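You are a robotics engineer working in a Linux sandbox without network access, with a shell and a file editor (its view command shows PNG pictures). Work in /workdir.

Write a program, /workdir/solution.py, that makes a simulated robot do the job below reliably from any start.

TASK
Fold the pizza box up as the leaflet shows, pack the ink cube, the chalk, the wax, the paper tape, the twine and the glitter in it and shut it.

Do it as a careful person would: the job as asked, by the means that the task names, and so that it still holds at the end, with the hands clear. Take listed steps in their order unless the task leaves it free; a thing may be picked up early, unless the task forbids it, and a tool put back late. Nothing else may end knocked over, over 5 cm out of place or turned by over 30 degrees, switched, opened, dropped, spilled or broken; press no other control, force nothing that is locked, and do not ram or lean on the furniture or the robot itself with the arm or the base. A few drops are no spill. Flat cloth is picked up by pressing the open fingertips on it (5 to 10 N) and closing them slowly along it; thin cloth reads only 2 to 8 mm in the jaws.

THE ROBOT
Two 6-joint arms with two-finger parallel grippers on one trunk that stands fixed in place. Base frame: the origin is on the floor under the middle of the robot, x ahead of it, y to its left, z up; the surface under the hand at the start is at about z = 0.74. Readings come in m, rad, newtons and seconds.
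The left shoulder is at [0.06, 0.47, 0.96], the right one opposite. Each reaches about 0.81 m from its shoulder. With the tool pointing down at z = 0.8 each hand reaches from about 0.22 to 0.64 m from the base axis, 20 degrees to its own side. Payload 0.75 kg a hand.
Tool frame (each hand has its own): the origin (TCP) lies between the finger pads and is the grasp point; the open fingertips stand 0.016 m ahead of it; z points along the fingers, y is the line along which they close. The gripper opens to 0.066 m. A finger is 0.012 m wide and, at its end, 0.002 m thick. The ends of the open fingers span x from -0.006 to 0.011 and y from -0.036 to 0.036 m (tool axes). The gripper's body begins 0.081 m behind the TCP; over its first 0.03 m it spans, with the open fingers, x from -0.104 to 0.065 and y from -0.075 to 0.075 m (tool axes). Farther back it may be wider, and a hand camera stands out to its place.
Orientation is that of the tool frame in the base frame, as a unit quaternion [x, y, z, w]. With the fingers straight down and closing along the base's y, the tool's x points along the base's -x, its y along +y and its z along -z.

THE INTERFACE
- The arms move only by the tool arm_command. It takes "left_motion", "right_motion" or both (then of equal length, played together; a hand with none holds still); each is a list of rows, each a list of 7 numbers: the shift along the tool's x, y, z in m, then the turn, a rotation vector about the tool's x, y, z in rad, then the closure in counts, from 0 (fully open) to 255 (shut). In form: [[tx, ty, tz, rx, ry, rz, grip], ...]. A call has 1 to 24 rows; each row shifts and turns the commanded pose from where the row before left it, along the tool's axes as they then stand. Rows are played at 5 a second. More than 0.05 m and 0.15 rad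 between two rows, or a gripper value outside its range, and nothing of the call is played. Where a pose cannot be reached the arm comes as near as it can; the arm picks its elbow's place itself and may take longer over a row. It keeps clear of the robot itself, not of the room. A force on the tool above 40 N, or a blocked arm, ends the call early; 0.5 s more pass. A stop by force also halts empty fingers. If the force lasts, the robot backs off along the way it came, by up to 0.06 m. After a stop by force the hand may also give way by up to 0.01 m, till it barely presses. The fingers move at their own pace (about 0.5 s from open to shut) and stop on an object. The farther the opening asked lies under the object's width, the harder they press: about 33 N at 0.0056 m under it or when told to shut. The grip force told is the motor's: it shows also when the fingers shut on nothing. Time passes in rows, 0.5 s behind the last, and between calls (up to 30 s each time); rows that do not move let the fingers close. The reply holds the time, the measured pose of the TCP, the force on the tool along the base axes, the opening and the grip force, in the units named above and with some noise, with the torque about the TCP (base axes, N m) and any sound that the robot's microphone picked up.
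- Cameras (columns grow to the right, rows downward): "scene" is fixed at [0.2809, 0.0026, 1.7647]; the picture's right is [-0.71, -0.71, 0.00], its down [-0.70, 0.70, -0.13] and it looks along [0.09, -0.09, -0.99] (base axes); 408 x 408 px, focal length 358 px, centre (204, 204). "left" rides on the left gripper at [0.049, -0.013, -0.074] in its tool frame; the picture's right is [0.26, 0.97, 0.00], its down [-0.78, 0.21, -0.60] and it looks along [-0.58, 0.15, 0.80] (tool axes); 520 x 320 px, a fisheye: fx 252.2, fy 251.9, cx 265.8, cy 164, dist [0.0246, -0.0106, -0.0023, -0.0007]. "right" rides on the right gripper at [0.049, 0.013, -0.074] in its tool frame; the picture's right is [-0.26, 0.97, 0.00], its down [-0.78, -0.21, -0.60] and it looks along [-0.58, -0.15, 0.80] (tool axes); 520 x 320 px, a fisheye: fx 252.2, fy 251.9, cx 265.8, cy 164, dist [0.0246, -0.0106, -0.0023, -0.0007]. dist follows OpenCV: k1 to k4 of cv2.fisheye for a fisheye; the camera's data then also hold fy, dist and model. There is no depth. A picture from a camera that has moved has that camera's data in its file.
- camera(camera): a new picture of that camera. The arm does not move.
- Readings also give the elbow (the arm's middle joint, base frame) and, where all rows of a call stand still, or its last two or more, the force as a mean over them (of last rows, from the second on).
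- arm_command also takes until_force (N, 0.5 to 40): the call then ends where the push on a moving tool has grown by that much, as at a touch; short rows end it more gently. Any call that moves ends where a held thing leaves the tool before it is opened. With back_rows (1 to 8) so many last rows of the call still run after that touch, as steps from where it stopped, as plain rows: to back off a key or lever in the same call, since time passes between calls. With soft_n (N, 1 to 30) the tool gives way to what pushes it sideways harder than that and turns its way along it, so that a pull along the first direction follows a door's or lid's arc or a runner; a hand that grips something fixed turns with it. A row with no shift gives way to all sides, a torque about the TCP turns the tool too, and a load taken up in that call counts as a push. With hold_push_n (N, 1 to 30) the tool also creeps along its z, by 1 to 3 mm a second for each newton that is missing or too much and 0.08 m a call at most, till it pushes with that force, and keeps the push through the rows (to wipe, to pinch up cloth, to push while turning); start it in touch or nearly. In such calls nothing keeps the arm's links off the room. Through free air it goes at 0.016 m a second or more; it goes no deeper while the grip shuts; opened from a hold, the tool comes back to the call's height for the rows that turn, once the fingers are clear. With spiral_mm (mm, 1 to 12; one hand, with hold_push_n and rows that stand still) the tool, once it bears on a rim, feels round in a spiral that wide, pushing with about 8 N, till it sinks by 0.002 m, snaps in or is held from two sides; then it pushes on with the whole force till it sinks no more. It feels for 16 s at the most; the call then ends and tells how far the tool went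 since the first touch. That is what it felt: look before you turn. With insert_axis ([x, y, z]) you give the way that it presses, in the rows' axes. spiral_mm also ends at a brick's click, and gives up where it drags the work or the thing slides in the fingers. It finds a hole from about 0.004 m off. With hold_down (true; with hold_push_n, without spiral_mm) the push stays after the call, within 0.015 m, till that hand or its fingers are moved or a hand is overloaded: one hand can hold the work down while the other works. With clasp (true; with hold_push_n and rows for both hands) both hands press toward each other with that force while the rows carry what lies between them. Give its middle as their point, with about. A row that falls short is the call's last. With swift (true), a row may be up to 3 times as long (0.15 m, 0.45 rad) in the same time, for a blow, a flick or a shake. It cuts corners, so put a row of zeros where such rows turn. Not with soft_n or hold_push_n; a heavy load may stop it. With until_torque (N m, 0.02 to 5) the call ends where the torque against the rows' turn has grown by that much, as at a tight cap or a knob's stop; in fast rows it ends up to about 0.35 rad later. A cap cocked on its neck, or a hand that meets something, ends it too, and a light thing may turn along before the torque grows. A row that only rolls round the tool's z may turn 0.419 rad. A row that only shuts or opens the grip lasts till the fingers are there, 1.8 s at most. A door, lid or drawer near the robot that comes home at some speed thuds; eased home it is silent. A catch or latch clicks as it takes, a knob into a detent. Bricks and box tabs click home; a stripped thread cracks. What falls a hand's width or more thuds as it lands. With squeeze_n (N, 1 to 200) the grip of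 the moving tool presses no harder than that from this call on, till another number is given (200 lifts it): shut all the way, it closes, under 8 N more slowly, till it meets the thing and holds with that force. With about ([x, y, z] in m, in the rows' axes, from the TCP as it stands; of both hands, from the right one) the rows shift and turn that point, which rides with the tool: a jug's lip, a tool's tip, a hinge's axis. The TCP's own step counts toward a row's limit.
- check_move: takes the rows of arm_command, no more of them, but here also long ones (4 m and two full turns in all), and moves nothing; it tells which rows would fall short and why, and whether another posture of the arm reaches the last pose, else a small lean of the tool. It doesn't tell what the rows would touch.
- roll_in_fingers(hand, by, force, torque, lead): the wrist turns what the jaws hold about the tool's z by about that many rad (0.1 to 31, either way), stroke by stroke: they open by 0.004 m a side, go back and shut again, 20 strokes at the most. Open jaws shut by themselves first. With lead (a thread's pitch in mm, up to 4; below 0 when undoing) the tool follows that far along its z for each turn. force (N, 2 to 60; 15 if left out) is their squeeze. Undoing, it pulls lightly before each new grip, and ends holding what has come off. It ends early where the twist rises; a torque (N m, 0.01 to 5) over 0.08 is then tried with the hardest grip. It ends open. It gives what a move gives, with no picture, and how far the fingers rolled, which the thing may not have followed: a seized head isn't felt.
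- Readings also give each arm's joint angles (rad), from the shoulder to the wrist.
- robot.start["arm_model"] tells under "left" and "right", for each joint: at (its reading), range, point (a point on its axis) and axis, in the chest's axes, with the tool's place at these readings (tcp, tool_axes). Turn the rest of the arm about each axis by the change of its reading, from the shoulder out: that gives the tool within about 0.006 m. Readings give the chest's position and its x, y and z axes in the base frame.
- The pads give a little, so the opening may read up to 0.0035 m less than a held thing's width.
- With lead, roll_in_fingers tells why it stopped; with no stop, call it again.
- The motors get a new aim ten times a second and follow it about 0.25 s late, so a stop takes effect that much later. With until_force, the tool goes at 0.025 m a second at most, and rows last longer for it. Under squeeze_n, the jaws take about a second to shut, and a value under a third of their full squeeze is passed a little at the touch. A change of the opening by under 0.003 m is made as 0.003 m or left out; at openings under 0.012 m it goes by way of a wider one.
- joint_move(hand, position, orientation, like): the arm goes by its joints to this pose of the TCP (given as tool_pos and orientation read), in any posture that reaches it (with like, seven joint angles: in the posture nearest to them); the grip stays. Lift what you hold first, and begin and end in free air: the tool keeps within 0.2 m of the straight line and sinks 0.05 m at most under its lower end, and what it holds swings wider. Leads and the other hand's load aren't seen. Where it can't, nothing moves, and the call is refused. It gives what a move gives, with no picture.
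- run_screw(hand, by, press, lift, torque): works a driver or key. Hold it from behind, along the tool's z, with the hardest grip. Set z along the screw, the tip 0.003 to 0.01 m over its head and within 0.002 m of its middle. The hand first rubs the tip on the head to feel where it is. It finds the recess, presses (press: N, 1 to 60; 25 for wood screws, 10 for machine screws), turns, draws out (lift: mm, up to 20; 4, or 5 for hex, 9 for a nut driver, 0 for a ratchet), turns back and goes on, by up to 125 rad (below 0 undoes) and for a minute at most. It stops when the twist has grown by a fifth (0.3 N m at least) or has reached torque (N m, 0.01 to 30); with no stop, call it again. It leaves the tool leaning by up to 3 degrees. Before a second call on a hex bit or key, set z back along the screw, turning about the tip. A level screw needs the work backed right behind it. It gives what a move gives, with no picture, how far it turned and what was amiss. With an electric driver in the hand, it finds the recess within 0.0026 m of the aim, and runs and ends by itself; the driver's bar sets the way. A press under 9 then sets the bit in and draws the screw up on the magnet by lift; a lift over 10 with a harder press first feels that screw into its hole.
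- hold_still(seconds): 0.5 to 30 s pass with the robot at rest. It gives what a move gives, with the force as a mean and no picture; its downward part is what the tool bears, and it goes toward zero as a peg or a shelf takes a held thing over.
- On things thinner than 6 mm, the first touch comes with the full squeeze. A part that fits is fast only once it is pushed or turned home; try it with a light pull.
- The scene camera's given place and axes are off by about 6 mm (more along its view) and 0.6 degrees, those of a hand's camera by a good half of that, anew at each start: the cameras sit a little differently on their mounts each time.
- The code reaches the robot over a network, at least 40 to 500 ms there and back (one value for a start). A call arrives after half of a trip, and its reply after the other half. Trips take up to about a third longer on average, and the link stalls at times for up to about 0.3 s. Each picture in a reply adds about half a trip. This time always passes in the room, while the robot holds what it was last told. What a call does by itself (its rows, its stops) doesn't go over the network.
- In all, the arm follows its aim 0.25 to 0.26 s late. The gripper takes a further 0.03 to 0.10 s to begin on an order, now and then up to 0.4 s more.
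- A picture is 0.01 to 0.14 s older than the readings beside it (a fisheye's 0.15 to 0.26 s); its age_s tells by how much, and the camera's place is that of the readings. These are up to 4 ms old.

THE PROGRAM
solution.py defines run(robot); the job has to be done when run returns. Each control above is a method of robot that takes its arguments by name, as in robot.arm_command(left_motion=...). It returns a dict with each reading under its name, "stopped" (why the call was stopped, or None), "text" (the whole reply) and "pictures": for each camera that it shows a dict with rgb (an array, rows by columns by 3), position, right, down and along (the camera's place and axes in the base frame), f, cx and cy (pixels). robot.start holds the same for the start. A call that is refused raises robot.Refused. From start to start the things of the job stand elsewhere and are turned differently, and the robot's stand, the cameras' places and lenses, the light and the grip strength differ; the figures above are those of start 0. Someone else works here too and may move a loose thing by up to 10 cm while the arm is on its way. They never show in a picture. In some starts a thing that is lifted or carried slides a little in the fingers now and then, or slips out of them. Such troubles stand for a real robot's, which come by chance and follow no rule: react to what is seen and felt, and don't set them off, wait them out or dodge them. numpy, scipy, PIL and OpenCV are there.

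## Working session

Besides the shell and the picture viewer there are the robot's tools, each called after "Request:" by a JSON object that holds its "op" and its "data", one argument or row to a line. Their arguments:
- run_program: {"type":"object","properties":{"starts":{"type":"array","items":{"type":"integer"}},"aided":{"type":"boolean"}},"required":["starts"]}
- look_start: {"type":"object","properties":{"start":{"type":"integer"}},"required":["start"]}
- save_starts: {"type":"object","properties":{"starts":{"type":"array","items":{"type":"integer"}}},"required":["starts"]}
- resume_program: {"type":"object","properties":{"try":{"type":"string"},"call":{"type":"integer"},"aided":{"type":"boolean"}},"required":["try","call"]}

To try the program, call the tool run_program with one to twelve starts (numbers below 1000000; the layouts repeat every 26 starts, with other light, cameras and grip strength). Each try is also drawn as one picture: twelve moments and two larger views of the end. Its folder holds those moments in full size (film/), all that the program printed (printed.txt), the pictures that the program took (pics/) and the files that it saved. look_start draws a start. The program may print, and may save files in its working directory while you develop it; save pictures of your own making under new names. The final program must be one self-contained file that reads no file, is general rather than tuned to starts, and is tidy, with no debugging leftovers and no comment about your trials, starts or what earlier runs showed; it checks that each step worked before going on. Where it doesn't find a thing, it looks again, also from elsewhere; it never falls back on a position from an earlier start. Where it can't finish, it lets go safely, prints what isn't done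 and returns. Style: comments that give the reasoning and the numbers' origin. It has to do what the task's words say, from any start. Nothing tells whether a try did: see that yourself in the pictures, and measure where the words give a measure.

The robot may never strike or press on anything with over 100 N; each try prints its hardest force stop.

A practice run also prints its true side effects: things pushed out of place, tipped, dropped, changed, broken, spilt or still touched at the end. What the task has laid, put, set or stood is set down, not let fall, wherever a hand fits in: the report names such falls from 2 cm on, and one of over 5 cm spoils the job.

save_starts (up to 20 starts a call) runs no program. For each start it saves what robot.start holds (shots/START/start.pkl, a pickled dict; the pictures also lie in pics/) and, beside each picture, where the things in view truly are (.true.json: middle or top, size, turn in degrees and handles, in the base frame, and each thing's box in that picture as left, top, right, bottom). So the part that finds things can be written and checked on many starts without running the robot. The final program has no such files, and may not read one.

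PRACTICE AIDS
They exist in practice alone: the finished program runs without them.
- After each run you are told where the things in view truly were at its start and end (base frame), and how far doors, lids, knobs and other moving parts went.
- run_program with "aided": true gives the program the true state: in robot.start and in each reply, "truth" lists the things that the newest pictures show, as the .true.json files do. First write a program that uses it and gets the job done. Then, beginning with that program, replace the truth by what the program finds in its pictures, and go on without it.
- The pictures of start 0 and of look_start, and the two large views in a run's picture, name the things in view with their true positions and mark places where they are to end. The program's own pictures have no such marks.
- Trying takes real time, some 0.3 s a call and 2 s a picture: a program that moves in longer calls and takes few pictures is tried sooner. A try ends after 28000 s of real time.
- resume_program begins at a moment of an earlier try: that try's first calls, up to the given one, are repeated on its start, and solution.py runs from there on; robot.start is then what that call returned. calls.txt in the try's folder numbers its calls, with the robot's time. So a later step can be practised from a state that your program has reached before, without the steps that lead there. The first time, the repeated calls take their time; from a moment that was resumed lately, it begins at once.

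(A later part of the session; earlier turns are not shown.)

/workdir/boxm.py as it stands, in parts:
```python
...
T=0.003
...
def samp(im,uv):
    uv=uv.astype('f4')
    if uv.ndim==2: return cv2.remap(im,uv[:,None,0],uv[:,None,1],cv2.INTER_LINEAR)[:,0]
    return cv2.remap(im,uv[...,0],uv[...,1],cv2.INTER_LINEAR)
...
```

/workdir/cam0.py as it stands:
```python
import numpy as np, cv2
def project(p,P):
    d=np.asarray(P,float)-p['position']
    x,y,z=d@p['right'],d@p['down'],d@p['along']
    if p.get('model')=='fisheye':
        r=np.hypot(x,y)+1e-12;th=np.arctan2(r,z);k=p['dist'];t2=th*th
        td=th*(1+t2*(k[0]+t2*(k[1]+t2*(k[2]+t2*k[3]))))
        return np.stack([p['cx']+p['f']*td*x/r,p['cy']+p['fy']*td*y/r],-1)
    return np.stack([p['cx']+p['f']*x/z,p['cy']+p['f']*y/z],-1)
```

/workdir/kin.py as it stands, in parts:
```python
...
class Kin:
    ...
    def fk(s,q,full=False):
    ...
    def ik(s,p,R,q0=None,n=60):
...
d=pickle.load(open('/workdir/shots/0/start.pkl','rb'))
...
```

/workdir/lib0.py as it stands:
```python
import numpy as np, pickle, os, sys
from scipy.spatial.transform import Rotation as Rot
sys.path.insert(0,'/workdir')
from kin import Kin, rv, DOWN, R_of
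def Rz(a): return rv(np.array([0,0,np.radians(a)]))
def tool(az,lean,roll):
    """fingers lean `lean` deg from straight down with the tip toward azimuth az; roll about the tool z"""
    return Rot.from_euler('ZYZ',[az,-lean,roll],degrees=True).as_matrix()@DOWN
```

View /workdir/v/m.png

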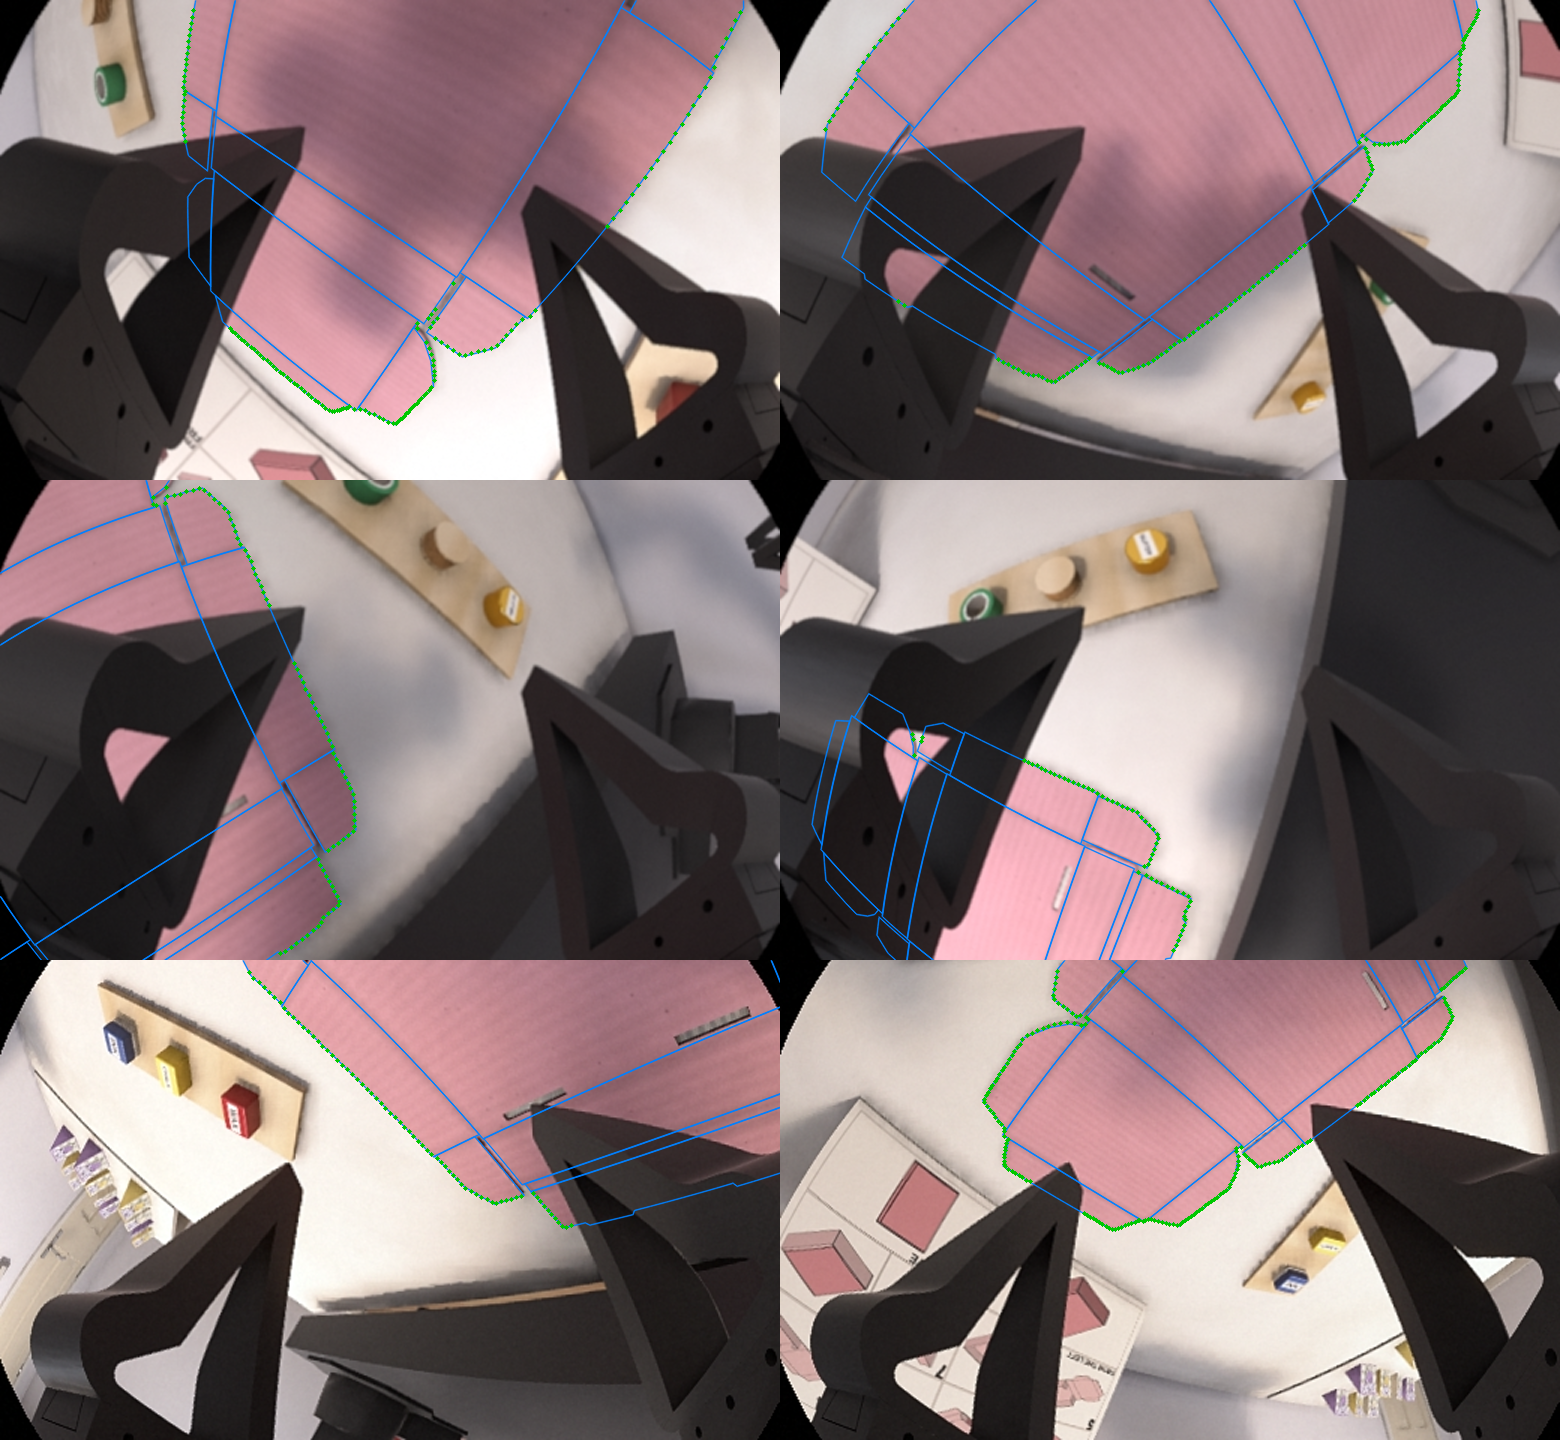

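```bash
cd /workdir; cat > an2.py <<'E'
from lib0 import *
from boxm import *
from scipy.optimize import least_squares
np.set_printoptions(precision=1,suppress=True,linewidth=200)
res=pickle.load(open('fits.pkl','rb'))
for s in (0,15,1):
  S,log=pickle.load(open(f'runs/007_start{s}/log.pkl','rb'))
  for h in ('left','right'):
    K=Kin(S['arm_model'][h]);D=[]
    for s_,h_,rd,cam,F,Rb,tb in res:
        if (s_,h_)!=(s,h) or len(F['r'])<80: continue
        if s==1 and h=='left' and rd['t']>120: continue
        q=np.array(rd[h+'_joint angles'])[[0,1,3,4,5,6]];p,R,J,P=K.fk(q,True)
        L=np.linalg.cholesky(np.linalg.inv(F['cov']/4+np.diag([1e-4]*3+[5e-4]*3)**2)).T
        # gravity torque of a point mass 8 cm behind the TCP
        m=p-R[:,2]*0.1;g=np.array([np.cross(m-P[i],[0,0,-1.])@J[3:,i] for i in range(6)])
        D.append((J,R,L,F['x'],g,cam['position']-p,p,q))
    def skew(v): return np.array([[0,-v[2],v[1]],[v[2],0,-v[0]],[-v[1],v[0],0]])
    def build(d,use):
        J,R,L,x,g,c,p,q=d;cols=[];pr=[]
        if 'q' in use: cols.append(J);pr+=[0.04]*6
        if 'cam' in use:
            cols.append(np.block([[R,skew(c)@R],[np.zeros((3,3)),R]]));pr+=[0.003]*3+[0.006]*3
        if 'base' in use:
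            cols.append(np.block([[np.eye(3),-skew(p-[0.36,0,0.75])],[np.zeros((3,3)),np.eye(3)]]));pr+=[0.01]*3+[0.03]*3
        if 'g' in use: cols.append(J*g);pr+=[0.1]*6
        if 'sg' in use: cols.append(J*np.tanh(g/0.01));pr+=[0.02]*6
        return np.hstack(cols),np.array(pr)
    for use in (['base','cam'],['q','cam'],['q','cam','base'],['q','cam','base','g'],['q','cam','base','sg']):
        A=np.vstack([d[2]@build(d,use)[0] for d in D]);pr=build(D[0],use)[1];b=np.concatenate([d[2]@d[3] for d in D])
        x=np.linalg.solve(A.T@A+np.diag(1/pr**2),A.T@b)
        e=np.array([d[3]-build(d,use)[0]@x for d in D])
        print(s,h,len(D),use,'chi %.2f'%np.sqrt(np.mean((A@x-b)**2)),'rms mm',np.sqrt((e[:,:3]**2).mean(0))*1000,'\n      ',x*1000)
E
python3 an2.py
```

```text
0 left 13 ['base', 'cam'] chi 8.04 rms mm [2.3 1.4 2.4] 
       [-3.8 -5.  -2.  -3.2 -9.4 14.7  0.6  4.2  4.7 -6.2 30.1  6.9]
0 left 13 ['q', 'cam'] chi 4.47 rms mm [2.  2.1 1. ] 
       [ -9.3   8.3 -19.8  21.5  32.8 -31.6  -1.1  -3.3  -6.1   1.5 -12.1  -4.3]
0 left 13 ['q', 'cam', 'base'] chi 2.19 rms mm [1.6 0.8 0.9] 
       [ -8.2  24.4 -28.8  24.6  26.2 -22.7  -2.7  -4.2  -2.4  -0.5  -7.   -0.2  -0.    4.6   8.8 -10.3   4.4  -7.7]
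0 left 13 ['q', 'cam', 'base', 'g'] chi 2.13 rms mm [1.6 0.7 0.9] 
       [ -8.4  16.8 -13.8  24.5  22.7 -23.5  -2.7  -4.4  -1.7  -0.9  -6.7   0.2  -0.4   4.7  10.8 -11.3   4.6  -6.6   0.   20.5 -55.7  11.3  95.3   0.3]
0 left 13 ['q', 'cam', 'base', 'sg'] chi 2.18 rms mm [1.6 0.8 0.9] 
       [ -8.2  19.8 -23.5  24.6  32.5 -22.8  -2.7  -4.2  -2.5  -0.4  -7.1  -0.2  -0.1   4.7   8.7 -10.1   4.6  -7.6   0.    5.   -5.9  -0.2  -6.5   2.1]
0 right 14 ['base', 'cam'] chi 6.63 rms mm [2.  1.6 1.6] 
       [  2.6  -3.3   9.9   2.7  -5.  -37.3  -0.8  -7.6   7.6 -25.9  17.5  -3.9]
0 right 14 ['q', 'cam'] chi 2.36 rms mm [1.  0.8 0.8] 
       [ -3.2   8.1 -16.3  -7.   35.2 -36.1   1.   -3.4   1.1   0.4  -3.6  -0. ]
0 right 14 ['q', 'cam', 'base'] chi 1.50 rms mm [0.7 0.8 0.7] 
       [ -3.    4.  -11.3  -9.1  34.7 -37.5   1.2  -3.    1.4   1.7  -5.    0.2   0.7   1.2  -0.4   1.9   5.4  -1.8]
0 right 14 ['q', 'cam', 'base', 'g'] chi 1.40 rms mm [0.7 0.7 0.7] 
       [ -2.7  15.9  -6.6  -9.9  34.9 -37.1   1.3  -3.1   1.    1.5  -5.2   0.1   0.6   1.    1.4   4.1   4.3  -2.    0.  -10.5 -30.    1.6   7.1  -1.4]
0 right 14 ['q', 'cam', 'base', 'sg'] chi 1.48 rms mm [0.7 0.8 0.7] 
       [ -3.1   4.2  -9.8  -9.1  34.  -37.6   1.3  -3.    1.8   1.7  -5.1  -0.    0.6   1.    0.3   2.    5.3  -2.    0.    1.   -2.5   0.1   0.9  -4.6]
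15 left 16 ['base', 'cam'] chi 15.51 rms mm [2.4 2.2 3.1] 
       [ 0.9  1.5 14.9 -8.1  2.  52.1 -1.2 15.  16.9 31.3 45.3 20.1]
15 left 16 ['q', 'cam'] chi 3.91 rms mm [1.4 0.9 0.9] 
       [-22.5   4.5 -12.8  29.6  53.4 -57.8  -2.9  -2.   -1.4  -3.7   6.2  -0.6]
15 left 16 ['q', 'cam', 'base'] chi 1.67 rms mm [0.4 0.5 0.8] 
       [-18.6  -5.3  -2.2  27.1  54.5 -50.7  -2.2  -2.   -2.6  -5.3   4.1   1.2   4.3  -1.4  -2.9  -1.    4.9  -3.9]
15 left 16 ['q', 'cam', 'base', 'g'] chi 1.55 rms mm [0.4 0.5 0.8] 
       [-18.6   7.5  -1.5  27.3  53.2 -50.8  -2.2  -2.   -1.8  -5.2   4.1   1.1   4.8  -2.3   3.8  -8.4   0.5  -3.8   0.   -0.6 -13.2  79.6  25.5  -3.1]
15 left 16 ['q', 'cam', 'base', 'sg'] chi 1.58 rms mm [0.4 0.5 0.8] 
       [-18.6   3.3  -2.2  27.2  49.  -51.   -2.2  -2.   -1.7  -5.    4.3   1.3   4.9  -2.6   3.   -8.2   0.8  -3.3   0.    0.8  -0.5   1.9   4.8 -12.6]
15 right 15 ['base', 'cam'] chi 14.19 rms mm [2.8 1.8 3. ] 
       [ -0.9   2.8 -10.6   7.3 -11.9  85.9   4.    4.1  -2.6  36.    4.3  -1.3]
15 right 15 ['q', 'cam'] chi 2.73 rms mm [1.8 1.3 1.8] 
       [-16.3 -12.5  15.5  56.  -25.5  33.9   0.8  -3.3  -0.6   0.5  -3.8   2.6]
15 right 15 ['q', 'cam', 'base'] chi 1.59 rms mm [1.5 1.2 1.9] 
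       [-12.  -10.1   7.1  56.1 -24.5  39.4   0.3  -3.4  -0.2   0.7  -2.8   1.4  -0.9  -4.3  -0.9   0.7   2.5   0.9]
15 right 15 ['q', 'cam', 'base', 'g'] chi 1.51 rms mm [1.5 1.1 1.9] 
       [-12.2 -13.3  13.3  55.7 -22.7  38.4   0.2  -3.4  -1.3   1.   -2.6   1.6  -0.9  -4.   -2.1   1.4   2.7   0.1   0.    7.9 -29.1  -5.2 -11.8  -0.8]
15 right 15 ['q', 'cam', 'base', 'sg'] chi 1.58 rms mm [1.5 1.2 1.9] 
       [-12.2  -8.2   5.8  56.8 -23.7  38.5   0.3  -3.4  -0.1   0.8  -2.7   1.4  -0.9  -4.3  -1.    0.3   2.5   0.7   0.   -2.1   1.4   0.2  -1.2  -3.1]
1 left 11 ['base', 'cam'] chi 8.63 rms mm [1.2 2.  1.8] 
       [  3.4   0.9  -1.1   6.6   8.3  14.9  -2.6  -0.2  -2.2  11.2 -25.6 -26.5]
1 left 11 ['q', 'cam'] chi 1.17 rms mm [0.6 0.4 0.4] 
       [ 14.5   2.    0.6 -34.9 -14.5  -7.8   1.9  -1.3  -2.6   2.7   4.3  -0.1]
1 left 11 ['q', 'cam', 'base'] chi 1.00 rms mm [0.4 0.4 0.4] 
       [ 12.8   9.8  -4.3 -33.8 -13.4  -7.1   2.1  -1.2  -2.7   3.    4.1  -0.   -1.   -0.2   2.3  -1.4  -4.6  -2.5]
1 left 11 ['q', 'cam', 'base', 'g'] chi 0.89 rms mm [0.4 0.4 0.4] 
       [ 12.9  24.2 -11.4 -33.5 -13.   -7.3   2.1  -1.3  -3.2   3.    4.2   0.1  -1.4   0.3   3.9  -2.5  -5.8  -2.3   0.  -14.1   4.7 -24.6 -12.    0.6]
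1 left 11 ['q', 'cam', 'base', 'sg'] chi 0.96 rms mm [0.5 0.4 0.4] 
       [ 12.8   8.3  -4.9 -33.5  -4.6  -7.5   2.1  -1.3  -2.9   3.    3.8   0.1  -1.3   0.2   1.8  -0.1  -3.9  -2.2   0.    2.1  -1.2  -0.4  -9.1   0.9]
1 right 12 ['base', 'cam'] chi 5.28 rms mm [1.8 2.  1.5] 
       [  4.3  -2.2 -16.   -2.6  -0.1 -33.8   0.    6.3  -7.1  20.6 -14.9 -10.2]
1 right 12 ['q', 'cam'] chi 3.29 rms mm [1.7 1.2 1.2] 
       [  7.6  -7.3   8.9 -13.6 -20.3 -13.4   5.2  -1.2  -7.2  -2.1  -3.3  -1.9]
1 right 12 ['q', 'cam', 'base'] chi 1.45 rms mm [1.4 0.6 1. ] 
       [  5.4  -9.2   4.5 -13.9 -19.4 -23.2   5.1  -0.6  -6.7  -0.7  -2.7   0.3  -3.2  -1.1  -2.3  -0.6   4.9  -7.7]
1 right 12 ['q', 'cam', 'base', 'g'] chi 1.28 rms mm [1.3 0.6 0.9] 
       [  5.4   9.4   1.2 -13.8 -23.2 -22.9   4.9  -0.5  -5.4  -0.3  -2.1   0.   -3.5  -1.5   4.    4.1   2.   -7.6   0.  -11.1  -8.4  46.5  79.   -0.8]
1 right 12 ['q', 'cam', 'base', 'sg'] chi 1.42 rms mm [1.4 0.6 1. ] 
       [  5.3  -9.4   4.9 -13.9 -30.  -23.5   5.1  -0.6  -6.6  -0.9  -2.9   0.4  -3.2  -1.   -3.1  -1.3   5.6  -7.9   0.   -2.3   1.2  -0.2  10.7  -0.5]
```

```bash
cd /workdir; cat > an3.py <<'E'
from lib0 import *
import cv2
np.set_printoptions(precision=2,suppress=True,linewidth=200)
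for s in (0,15,1):
  S,log=pickle.load(open(f'runs/007_start{s}/log.pkl','rb'))
  for h in ('left','right'):
    K=Kin(S['arm_model'][h]);D=[];last=None;lastq=None
    for tag,h_,c,r in log:
        if h_!=h or tag=='cam': continue
        qm=np.array(r[h+'_joint angles'])[[0,1,3,4,5,6]]
        q,e=K.ik(*c,qm)
        p,R,J,P=K.fk(qm,True)
        if e>1e-3 or abs(qm-q).max()>0.06 or qm[4]<0.3: lastq=None;continue
        tau=J.T@np.r_[r[h+'_wrist_force'],r[h+'_torque']]
        m=p-R[:,2]*0.1;g=np.array([np.cross(m-P[i],[0,0,-1.])@J[3:,i] for i in range(6)])
        if lastq is not None: D.append((qm-q,tau,g,q-lastq[0],qm-lastq[1],tag=='go'))
        lastq=(q,qm)
    E,Tq,G,DQ,DM,go=[np.array(a) for a in zip(*D)]
    print(s,h,len(E))
    for j in range(6):
        A=np.c_[E[:,j],G[:,j],np.ones(len(E))];x=np.linalg.lstsq(A,Tq[:,j],rcond=None)[0]
        k=go&(abs(DQ[:,j])>0.04)
        B=np.c_[np.sign(DQ[k,j]),G[k,j],np.ones(k.sum())];y=np.linalg.lstsq(B,E[k,j],rcond=None)[0]
        B2=B[:,[0,2]];y2=np.linalg.lstsq(B2,E[k,j],rcond=None)[0]
        print('  j',j,'kp,g,c',x,'res %.2f'%np.std(A@x-Tq[:,j]),' n',k.sum(),'fric,g,c',y*1000,'res %.1f'%(1000*np.std(B@y-E[k,j])),y2*1000,'res %.1f'%(1000*np.std(B2@y2-E[k,j])),'gmean %.2f'%G[k,j].mean())
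E
python3 an3.py
```

```text
0 left 76
  j 0 kp,g,c [24.78  0.    0.1 ] res 0.44  n 8 fric,g,c [ 0.35  0.   -0.66] res 2.8 [ 0.35 -0.66] res 2.8 gmean 0.00
  j 1 kp,g,c [49.54 -0.43 -0.34] res 1.09  n 6 fric,g,c [-17.62  81.9  -25.26] res 1.9 [-17.53  17.84] res 2.9 gmean 0.53
  j 2 kp,g,c [246.45  -9.42   0.49] res 1.20  n 8 fric,g,c [ -7.8   90.66 -14.37] res 5.1 [-7.67 12.73] res 5.3 gmean 0.30
  j 3 kp,g,c [ 0.25  3.05 -0.01] res 0.13  n 8 fric,g,c [ -6.02 152.23  -3.16] res 5.0 [-7.5 -3.1] res 5.4 gmean -0.00
  j 4 kp,g,c [-99.7  -33.45   1.17] res 1.28  n 7 fric,g,c [  -6.7  -969.9    28.45] res 5.8 [-2.75  0.57] res 7.4 gmean 0.03
  j 5 kp,g,c [  -4.87 1556.81    0.01] res 0.05  n 8 fric,g,c [     5.11 807605.87      5.4 ] res 4.3 [-1.09  4.21] res 6.1 gmean 0.00
0 right 74
  j 0 kp,g,c [27.52  0.   -0.05] res 0.42  n 6 fric,g,c [-0.63  0.   -0.68] res 2.2 [-0.63 -0.68] res 2.2 gmean 0.00
  j 1 kp,g,c [41.82 -1.66  0.69] res 0.98  n 6 fric,g,c [-15.99  64.17 -14.22] res 2.7 [-13.74  16.57] res 3.9 gmean 0.49
  j 2 kp,g,c [236.21  17.96  -7.24] res 1.17  n 5 fric,g,c [ -3.78 109.6  -12.53] res 4.1 [-5.47 17.66] res 4.8 gmean 0.28
  j 3 kp,g,c [-3.79  6.11  0.01] res 0.11  n 7 fric,g,c [-2.44 16.36 -0.17] res 3.1 [-2.6  -0.22] res 3.1 gmean -0.00
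  j 4 kp,g,c [-70.5   62.94  -1.33] res 1.24  n 6 fric,g,c [  0.62 303.59 -15.94] res 4.7 [-0.96 -6.84] res 5.4 gmean 0.03
  j 5 kp,g,c [ -2.72 580.51   0.01] res 0.05  n 7 fric,g,c [     0.17 -54313.82     -1.57] res 4.4 [-0.48 -1.24] res 4.4 gmean -0.00
15 left 93
  j 0 kp,g,c [9.64 0.   0.01] res 0.69  n 16 fric,g,c [-0.92  0.    1.07] res 0.9 [-0.92  1.07] res 0.9 gmean 0.00
  j 1 kp,g,c [10.26  1.   -0.29] res 1.44  n 14 fric,g,c [-13.53  53.4  -10.48] res 8.4 [-11.14  18.48] res 9.4 gmean 0.54
  j 2 kp,g,c [354.56  -9.11   0.57] res 1.79  n 16 fric,g,c [ -3.27 155.85 -38.51] res 6.9 [-4.54  9.26] res 7.7 gmean 0.31
  j 3 kp,g,c [10.7   0.72  0.05] res 0.16  n 16 fric,g,c [-3.45 25.45 -4.67] res 3.9 [-3.73 -4.78] res 3.9 gmean -0.00
  j 4 kp,g,c [-206.65  -15.51    0.61] res 2.07  n 16 fric,g,c [-1.24 -5.33 -4.  ] res 4.2 [-1.2  -4.15] res 4.2 gmean 0.03
  j 5 kp,g,c [ -0.1  639.96  -0.01] res 0.06  n 17 fric,g,c [  -4.68 9113.47    5.34] res 4.5 [-4.65  5.45] res 4.5 gmean 0.00
15 right 93
  j 0 kp,g,c [19.46  0.   -0.05] res 0.55  n 16 fric,g,c [-2.44  0.   -0.56] res 2.6 [-2.44 -0.56] res 2.6 gmean 0.00
  j 1 kp,g,c [40.16  1.87 -1.31] res 0.85  n 16 fric,g,c [-14.7   68.5  -13.16] res 2.3 [-11.47  17.72] res 4.9 gmean 0.44
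  j 2 kp,g,c [322.19   2.19  -2.45] res 1.04  n 17 fric,g,c [-8.15  8.6   3.77] res 5.7 [-8.22  6.1 ] res 5.7 gmean 0.27
  j 3 kp,g,c [ 3.7  -0.36  0.04] res 0.17  n 12 fric,g,c [ -4.03 100.95   0.47] res 6.9 [-5.18 -0.34] res 7.0 gmean -0.01
  j 4 kp,g,c [-60.04   4.77  -0.08] res 1.60  n 16 fric,g,c [-4.75 -4.52  2.17] res 3.2 [-4.73  2.1 ] res 3.2 gmean 0.02
  j 5 kp,g,c [  -2.1  -406.46    0.01] res 0.05  n 16 fric,g,c [   -4.28 88156.76    -1.97] res 5.0 [-3.46 -2.  ] res 5.3 gmean -0.00
1 left 74
  j 0 kp,g,c [24.36  0.    0.08] res 0.41  n 7 fric,g,c [-2.13  0.   -0.09] res 1.3 [-2.13 -0.09] res 1.3 gmean 0.00
  j 1 kp,g,c [59.36 -4.53  1.6 ] res 0.91  n 6 fric,g,c [-16.4   89.57 -24.4 ] res 1.5 [-16.01  19.51] res 2.9 gmean 0.49
  j 2 kp,g,c [295.49   4.46  -2.96] res 0.96  n 6 fric,g,c [ -6.48 -88.62  34.27] res 3.8 [-6.79  9.07] res 4.1 gmean 0.28
  j 3 kp,g,c [ 0.97  3.59 -0.01] res 0.13  n 7 fric,g,c [ -3.91 357.24  -0.84] res 4.4 [-6.68 -1.59] res 6.7 gmean -0.00
  j 4 kp,g,c [-158.28  -27.71    1.41] res 1.01  n 7 fric,g,c [  -2.89 -191.84    7.02] res 4.5 [-2.53  1.76] res 4.8 gmean 0.03
  j 5 kp,g,c [ -1.37 238.33   0.01] res 0.06  n 7 fric,g,c [   -5.5  -1852.67     3.95] res 5.5 [-5.5   3.93] res 5.5 gmean 0.00
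1 right 78
  j 0 kp,g,c [-5.86  0.   -0.08] res 0.55  n 9 fric,g,c [-0.41  0.   -1.41] res 2.1 [-0.41 -1.41] res 2.1 gmean 0.00
  j 1 kp,g,c [ 17.7  -10.3    5.78] res 1.29  n 7 fric,g,c [-15.46  28.8    3.16] res 3.3 [-14.32  18.53] res 3.5 gmean 0.54
  j 2 kp,g,c [288.79  55.32 -18.72] res 1.70  n 9 fric,g,c [ -3.51 161.8  -38.86] res 6.5 [-5.31 10.61] res 7.1 gmean 0.30
  j 3 kp,g,c [-4.57  2.54 -0.02] res 0.15  n 9 fric,g,c [ -3.05 244.75  -4.05] res 3.4 [-5.06 -4.59] res 4.9 gmean -0.00
  j 4 kp,g,c [-124.86   80.79   -2.19] res 1.68  n 8 fric,g,c [   0.25 -310.     11.75] res 4.1 [1.5  2.15] res 4.9 gmean 0.03
  j 5 kp,g,c [  -3.43 1008.65   -0.01] res 0.06  n 9 fric,g,c [  -2.83 -530.88    3.45] res 4.7 [-2.83  3.45] res 4.7 gmean 0.00
```

```bash
cd /workdir; python3 - <<'E'
from lib0 import *
import cv2
from cam0 import *
np.set_printoptions(precision=4,suppress=True,linewidth=200)
ims=[]
for s in range(8):
    d=pickle.load(open(f'shots/{s}/start.pkl','rb'))
    for h in ('left','right'):
        c=d['pictures'][h];p=np.array(d[h+'_tool_pos']);R=Rot.from_quat(d[h+'_orientation']).as_matrix()
        print(s,h,R.T@(c['position']-p),R.T@c['right'],R.T@c['along'],c['f'],c['cx'],c['cy'],c['dist'][:2])
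        im=cv2.resize(c['rgb'][60:200,140:400,::-1],None,fx=3,fy=3,interpolation=cv2.INTER_CUBIC)
        for y in(-.033,.033):
          for x in(-.005,.005):
            u=(project(c,p+R@[x,y,0.016])-[140,60]+.5)*3-.5
            cv2.circle(im,tuple(u.astype(int)),3,(0,255,0),-1)
        ims.append(im)
cv2.imwrite('v/m.png',np.vstack([np.hstack(ims[i:i+2]) for i in range(0,8,2)]))
E
```

```text
0 left [ 0.0485 -0.0131 -0.0741] [ 0.2568  0.9665 -0.001 ] [-0.5775  0.1543  0.8017] 252.2 265.8 164.0 [ 0.0246 -0.0106]
0 right [ 0.048   0.0125 -0.0741] [-0.257   0.9664 -0.0014] [-0.5782 -0.1526  0.8015] 252.2 265.8 164.0 [ 0.0246 -0.0106]
1 left [ 0.0484 -0.0128 -0.074 ] [ 0.2571  0.9664 -0.0011] [-0.5759  0.1541  0.8029] 252.2 265.8 164.0 [ 0.0246 -0.0106]
1 right [ 0.0484  0.012  -0.073 ] [-0.2559  0.9668  0.0002] [-0.5773 -0.1529  0.8021] 252.2 265.8 164.0 [ 0.0246 -0.0106]
2 left [ 0.0481 -0.0128 -0.0741] [0.257  0.9664 0.001 ] [-0.5759  0.1524  0.8032] 252.2 265.8 164.0 [ 0.0246 -0.0106]
2 right [ 0.0491  0.0137 -0.0742] [-0.256   0.9667  0.0008] [-0.5753 -0.153   0.8036] 252.2 265.8 164.0 [ 0.0246 -0.0106]
3 left [ 0.0487 -0.0128 -0.0743] [0.2571 0.9663 0.0005] [-0.5776  0.1534  0.8019] 252.2 265.8 164.0 [ 0.0246 -0.0106]
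3 right [ 0.0479  0.0123 -0.0742] [-0.2552  0.9669 -0.0024] [-0.5774 -0.1504  0.8025] 252.2 265.8 164.0 [ 0.0246 -0.0106]
4 left [ 0.0482 -0.0128 -0.074 ] [0.2553 0.9669 0.0004] [-0.576   0.1518  0.8033] 252.2 265.8 164.0 [ 0.0246 -0.0106]
4 right [ 0.0492  0.0131 -0.0742] [-0.2562  0.9667  0.0015] [-0.5758 -0.1538  0.8029] 252.2 265.8 164.0 [ 0.0246 -0.0106]
5 left [ 0.0487 -0.0131 -0.0741] [ 0.2543  0.9671 -0.0021] [-0.5759  0.1532  0.803 ] 252.2 265.8 164.0 [ 0.0246 -0.0106]
5 right [ 0.0477  0.0132 -0.074 ] [-0.2568  0.9664  0.0012] [-0.5763 -0.1541  0.8026] 252.2 265.8 164.0 [ 0.0246 -0.0106]
6 left [ 0.0481 -0.0128 -0.0744] [0.2564 0.9666 0.0009] [-0.5764  0.1521  0.8029] 252.2 265.8 164.0 [ 0.0246 -0.0106]
6 right [ 0.0484  0.0137 -0.0742] [-0.2562  0.9666  0.0019] [-0.5768 -0.1546  0.8022] 252.2 265.8 164.0 [ 0.0246 -0.0106]
7 left [ 0.049  -0.0127 -0.074 ] [ 0.2568  0.9665 -0.0006] [-0.5751  0.1533  0.8036] 252.2 265.8 164.0 [ 0.0246 -0.0106]
7 right [ 0.0485  0.0121 -0.0744] [-0.2552  0.9669  0.0019] [-0.5754 -0.1535  0.8033] 252.2 265.8 164.0 [ 0.0246 -0.0106]
```

View /workdir/v/m.png

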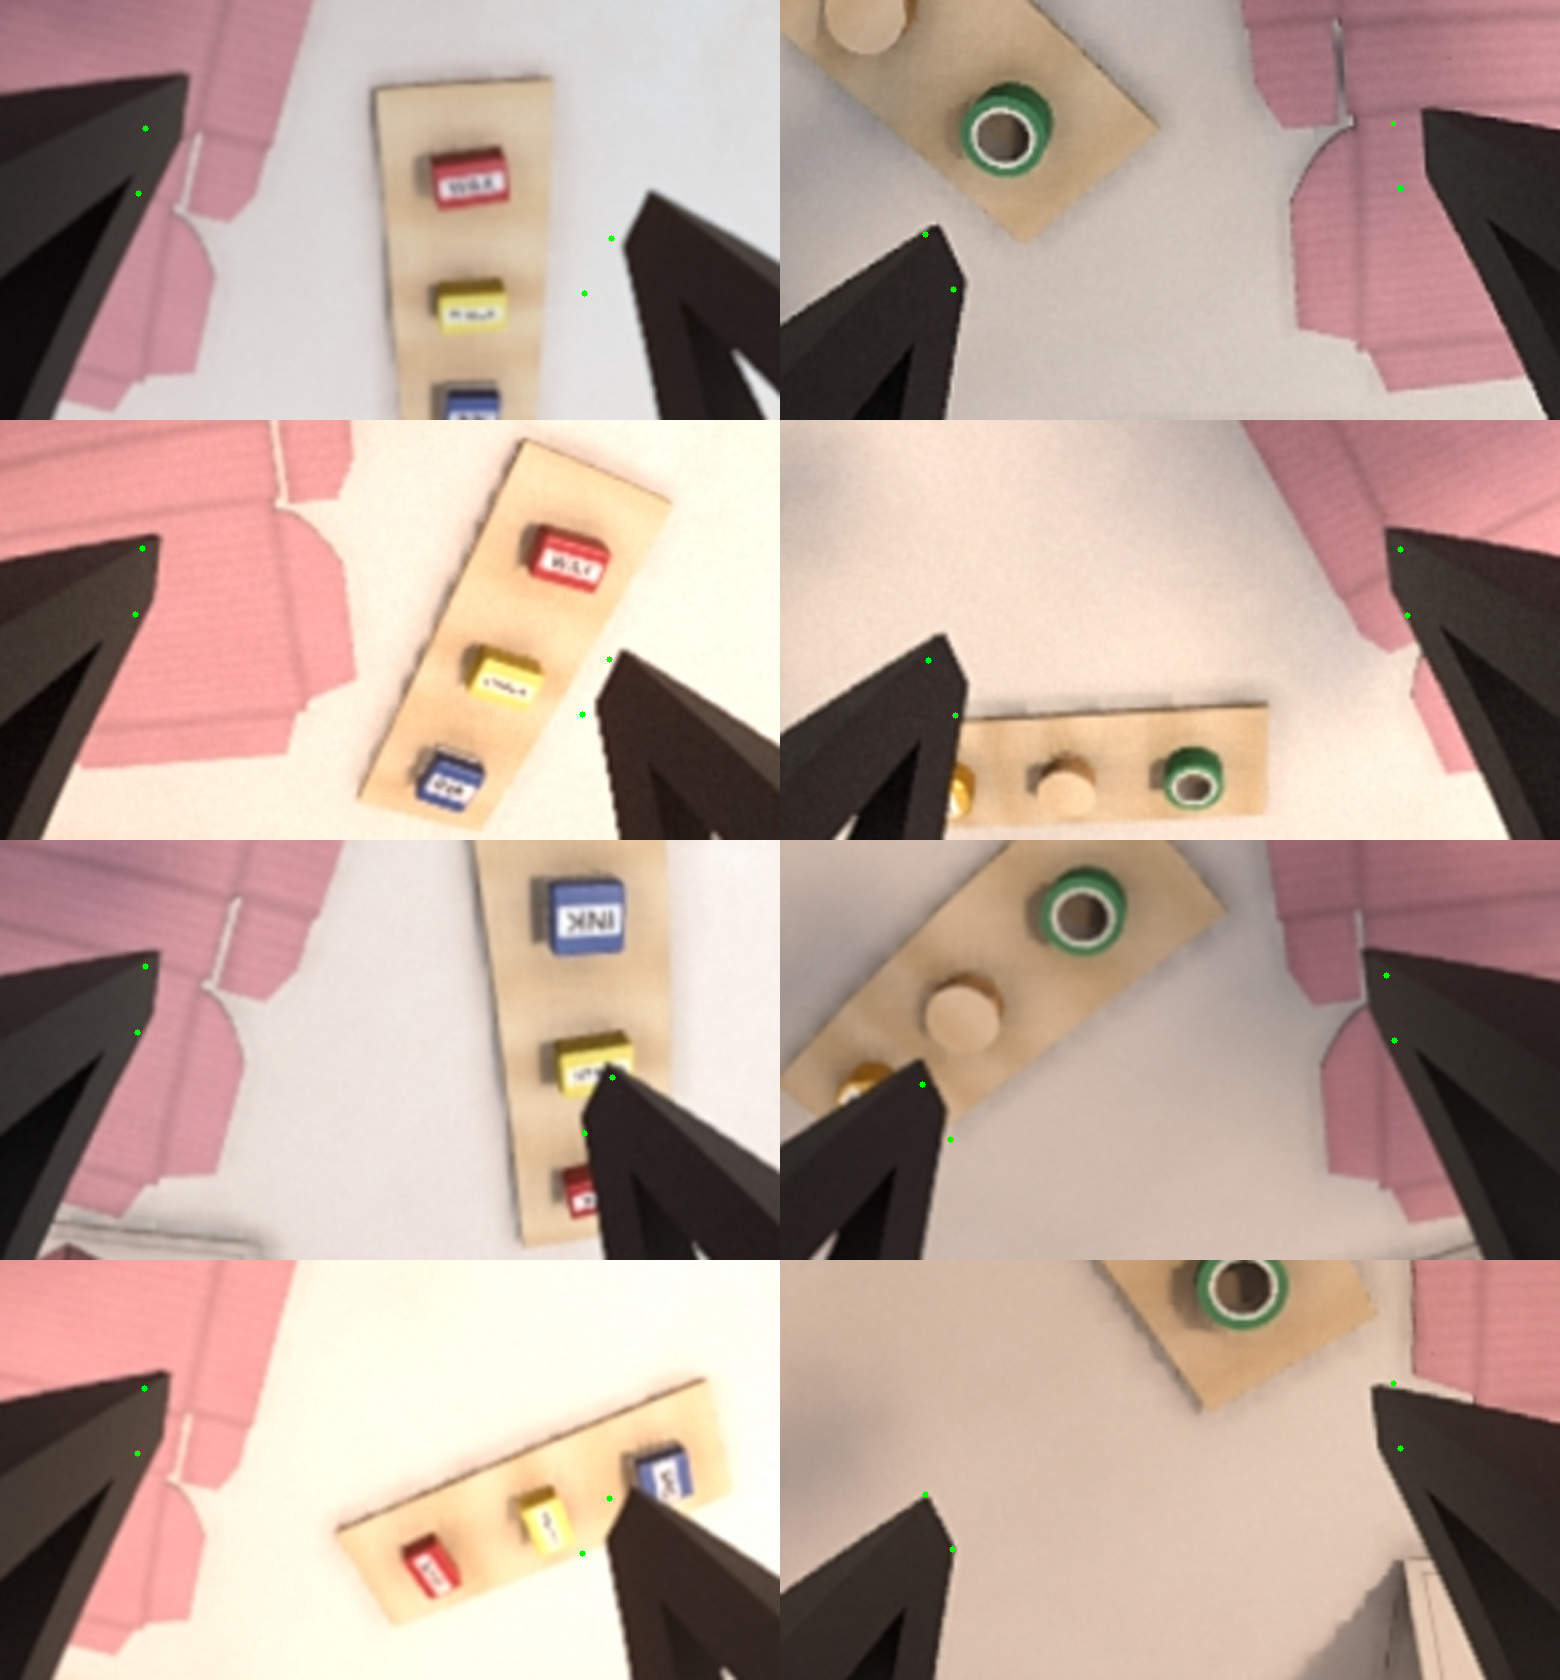

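```bash
cd /workdir; cat > an4.py <<'E'
from lib0 import *
import cv2
from cam0 import *
from boxm import samp
from scipy.optimize import least_squares
np.set_printoptions(precision=2,suppress=True,linewidth=200)
def nominal(h,c):
    s=1 if h=='left' else -1
    al=np.array([-0.5762,s*0.1533,0.8028]);ri=np.array([s*0.2562,0.9666,0]);al/=np.linalg.norm(al);ri-=al*(al@ri);ri/=np.linalg.norm(ri)
    return dict(c,position=np.array([0.0485,-s*0.0128,-0.0741]),right=ri,along=al,down=np.cross(al,ri))
def pts(g):
    A=np.array([g[0],33,16.]);B=np.array([g[1],33,16.])
    segs=[(A+[g[2],g[3],-20],A,8),(A,B,6),(B,B+[g[4],g[5],-20],8)]
    P=[];D=[]
    for a,b,n in segs:
        for s in np.linspace(0.18,0.82,n): P.append(a+(b-a)*s);D.append((b-a)/np.linalg.norm(b-a))
    P=np.array(P)/1000;D=np.array(D);M=np.array([1,-1,1])
    return np.vstack([P,P*M]),np.vstack([D,-D*M])
def edges(c,g,t,w,lum):
    P,D=pts(g);uv=project(c,P-t);d=project(c,P-t+D*1e-3)-uv;d/=np.linalg.norm(d,axis=1)[:,None];n=np.c_[-d[:,1],d[:,0]]
    s=np.arange(-w-2,w+2.1,0.5);L=samp(lum,uv[:,None]+s[None,:,None]*n[:,None])
    gr=(L[:,6:-2]-L[:,2:-6])*(L[:,:-8]<75)
    j=np.clip(gr.argmax(1),1,gr.shape[1]-2);i=np.arange(len(j));a,b,e=gr[i,j-1],gr[i,j],gr[i,j+1]
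    off=s[4:-4][j]+0.5*np.clip(0.5*(a-e)/(a-2*b+e-1e-6),-1,1)
    return uv+off[:,None]*n,n,b>20
g=np.array([5,-5,6,4,-4,0.])
data=[]
for s in range(26):
    d=pickle.load(open(f'shots/{s}/start.pkl','rb'))
    for h in('left','right'):
        c=nominal(h,d['pictures'][h]);data.append([s,h,c,cv2.GaussianBlur(c['rgb'].astype('f4').mean(-1),(0,0),0.6),np.zeros(3)])
for it,w in enumerate((22,14,8,5,3,3)):
    E=[edges(c,g,t,w,l) for s,h,c,l,t in data]
    def f(x):
        P,_=pts(x[:6]);T=x[6:].reshape(-1,3)/1000
        return np.concatenate([((project(d[2],P-t)-e[0])*e[1]).sum(1)*e[2] for d,e,t in zip(data,E,T)]+[x[6:]/3*0.5,x[[5]]*0.3])
    x=least_squares(f,np.r_[g,np.ravel([d[4] for d in data])*1000],loss='soft_l1',f_scale=max(0.5,w/8),max_nfev=8).x
    g=x[:6]
    for d,t in zip(data,x[6:].reshape(-1,3)): d[4]=t/1000
    T=x[6:].reshape(-1,3)
    print(g,np.median(abs(f(x)[:44*52])),T[::2].mean(0),T[1::2].mean(0),T.std(0))
print(T[[0,1,2,3,30,31]])
r=f(x)[:44*52].reshape(52,44);print(np.median(r[::2],0),np.median(r[1::2],0),np.median(abs(r),1))
E
time python3 an4.py
```

```text
[ 8.97 -1.83  3.   11.16 -7.27  1.89] 0.29916589403707283 [-0.65 -0.64  0.87] [ 0.67  0.01 -0.86] [2.89 2.18 3.54]
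[ 8.64 -1.73  2.11 14.28 -6.82  1.76] 0.18804523005651835 [-0.64 -0.55 -0.15] [ 0.67  0.06 -1.77] [2.86 2.33 3.89]
[ 8.64 -1.74  2.29 13.92 -6.87  1.79] 0.19419845705914499 [-0.62 -0.55 -0.14] [ 0.7   0.06 -1.75] [2.86 2.34 3.92]
[ 8.65 -1.72  2.3  14.   -6.91  1.81] 0.18358771103462235 [-0.6  -0.55 -0.12] [ 0.73  0.06 -1.74] [2.86 2.35 3.94]
[ 8.66 -1.71  2.4  13.74 -6.94  1.83] 0.177769524247819 [-0.6  -0.56 -0.1 ] [ 0.74  0.06 -1.74] [2.86 2.34 3.97]
[ 8.66 -1.7   2.35 13.89 -6.95  1.83] 0.17832261442275293 [-0.6  -0.56 -0.1 ] [ 0.74  0.06 -1.74] [2.86 2.34 3.96]
[[-4.04 -4.42 -4.12]
 [ 0.61 -3.6   1.43]
 [ 1.79 -1.66 -1.65]
 [ 3.38 -0.64 -7.83]
 [-2.34 -1.16 -2.49]
 [-0.9  -3.9   0.12]]
[-0.25 -0.18  0.04  0.12  0.19  0.19  0.2   0.29 -0.04 -0.03 -0.01 -0.05 -0.08 -0.09  0.02  0.01  0.07  0.01  0.02  0.02  0.05  0.09  0.1   0.11  0.03  0.02 -0.08 -0.11 -0.2  -0.14  0.    0.    0.
  0.    0.01 -0.03  0.   -0.02 -0.04 -0.07 -0.    0.01 -0.04 -0.06] [ 0.05 -0.05 -0.05 -0.12 -0.26 -0.18 -0.19 -0.44  0.08 -0.05 -0.13 -0.13 -0.06 -0.08 -0.05 -0.03 -0.01 -0.05  0.03  0.01  0.04  0.07 -0.02  0.03 -0.    0.07  0.14  0.16  0.22  0.27  0.14  0.16  0.14
  0.09  0.11  0.13 -0.04 -0.01 -0.02 -0.02 -0.11 -0.11 -0.1  -0.1 ] [0.19 0.16 0.2  0.1  0.35 0.15 0.16 0.31 0.17 0.22 0.13 0.08 0.12 0.24 0.18 0.17 0.1  0.08 0.28 0.1  0.15 0.14 0.18 0.19 0.22 0.19 0.15 0.17 0.1  0.15 0.18 0.16 0.14 0.27 0.19 0.06 0.11 0.13 0.32
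 0.14 0.2  0.2  0.46 0.17 0.27 0.42 0.31 0.26 0.23 0.11 0.61 0.18]
real	0m14.153s
user	0m17.374s
sys	0m0.276s
```

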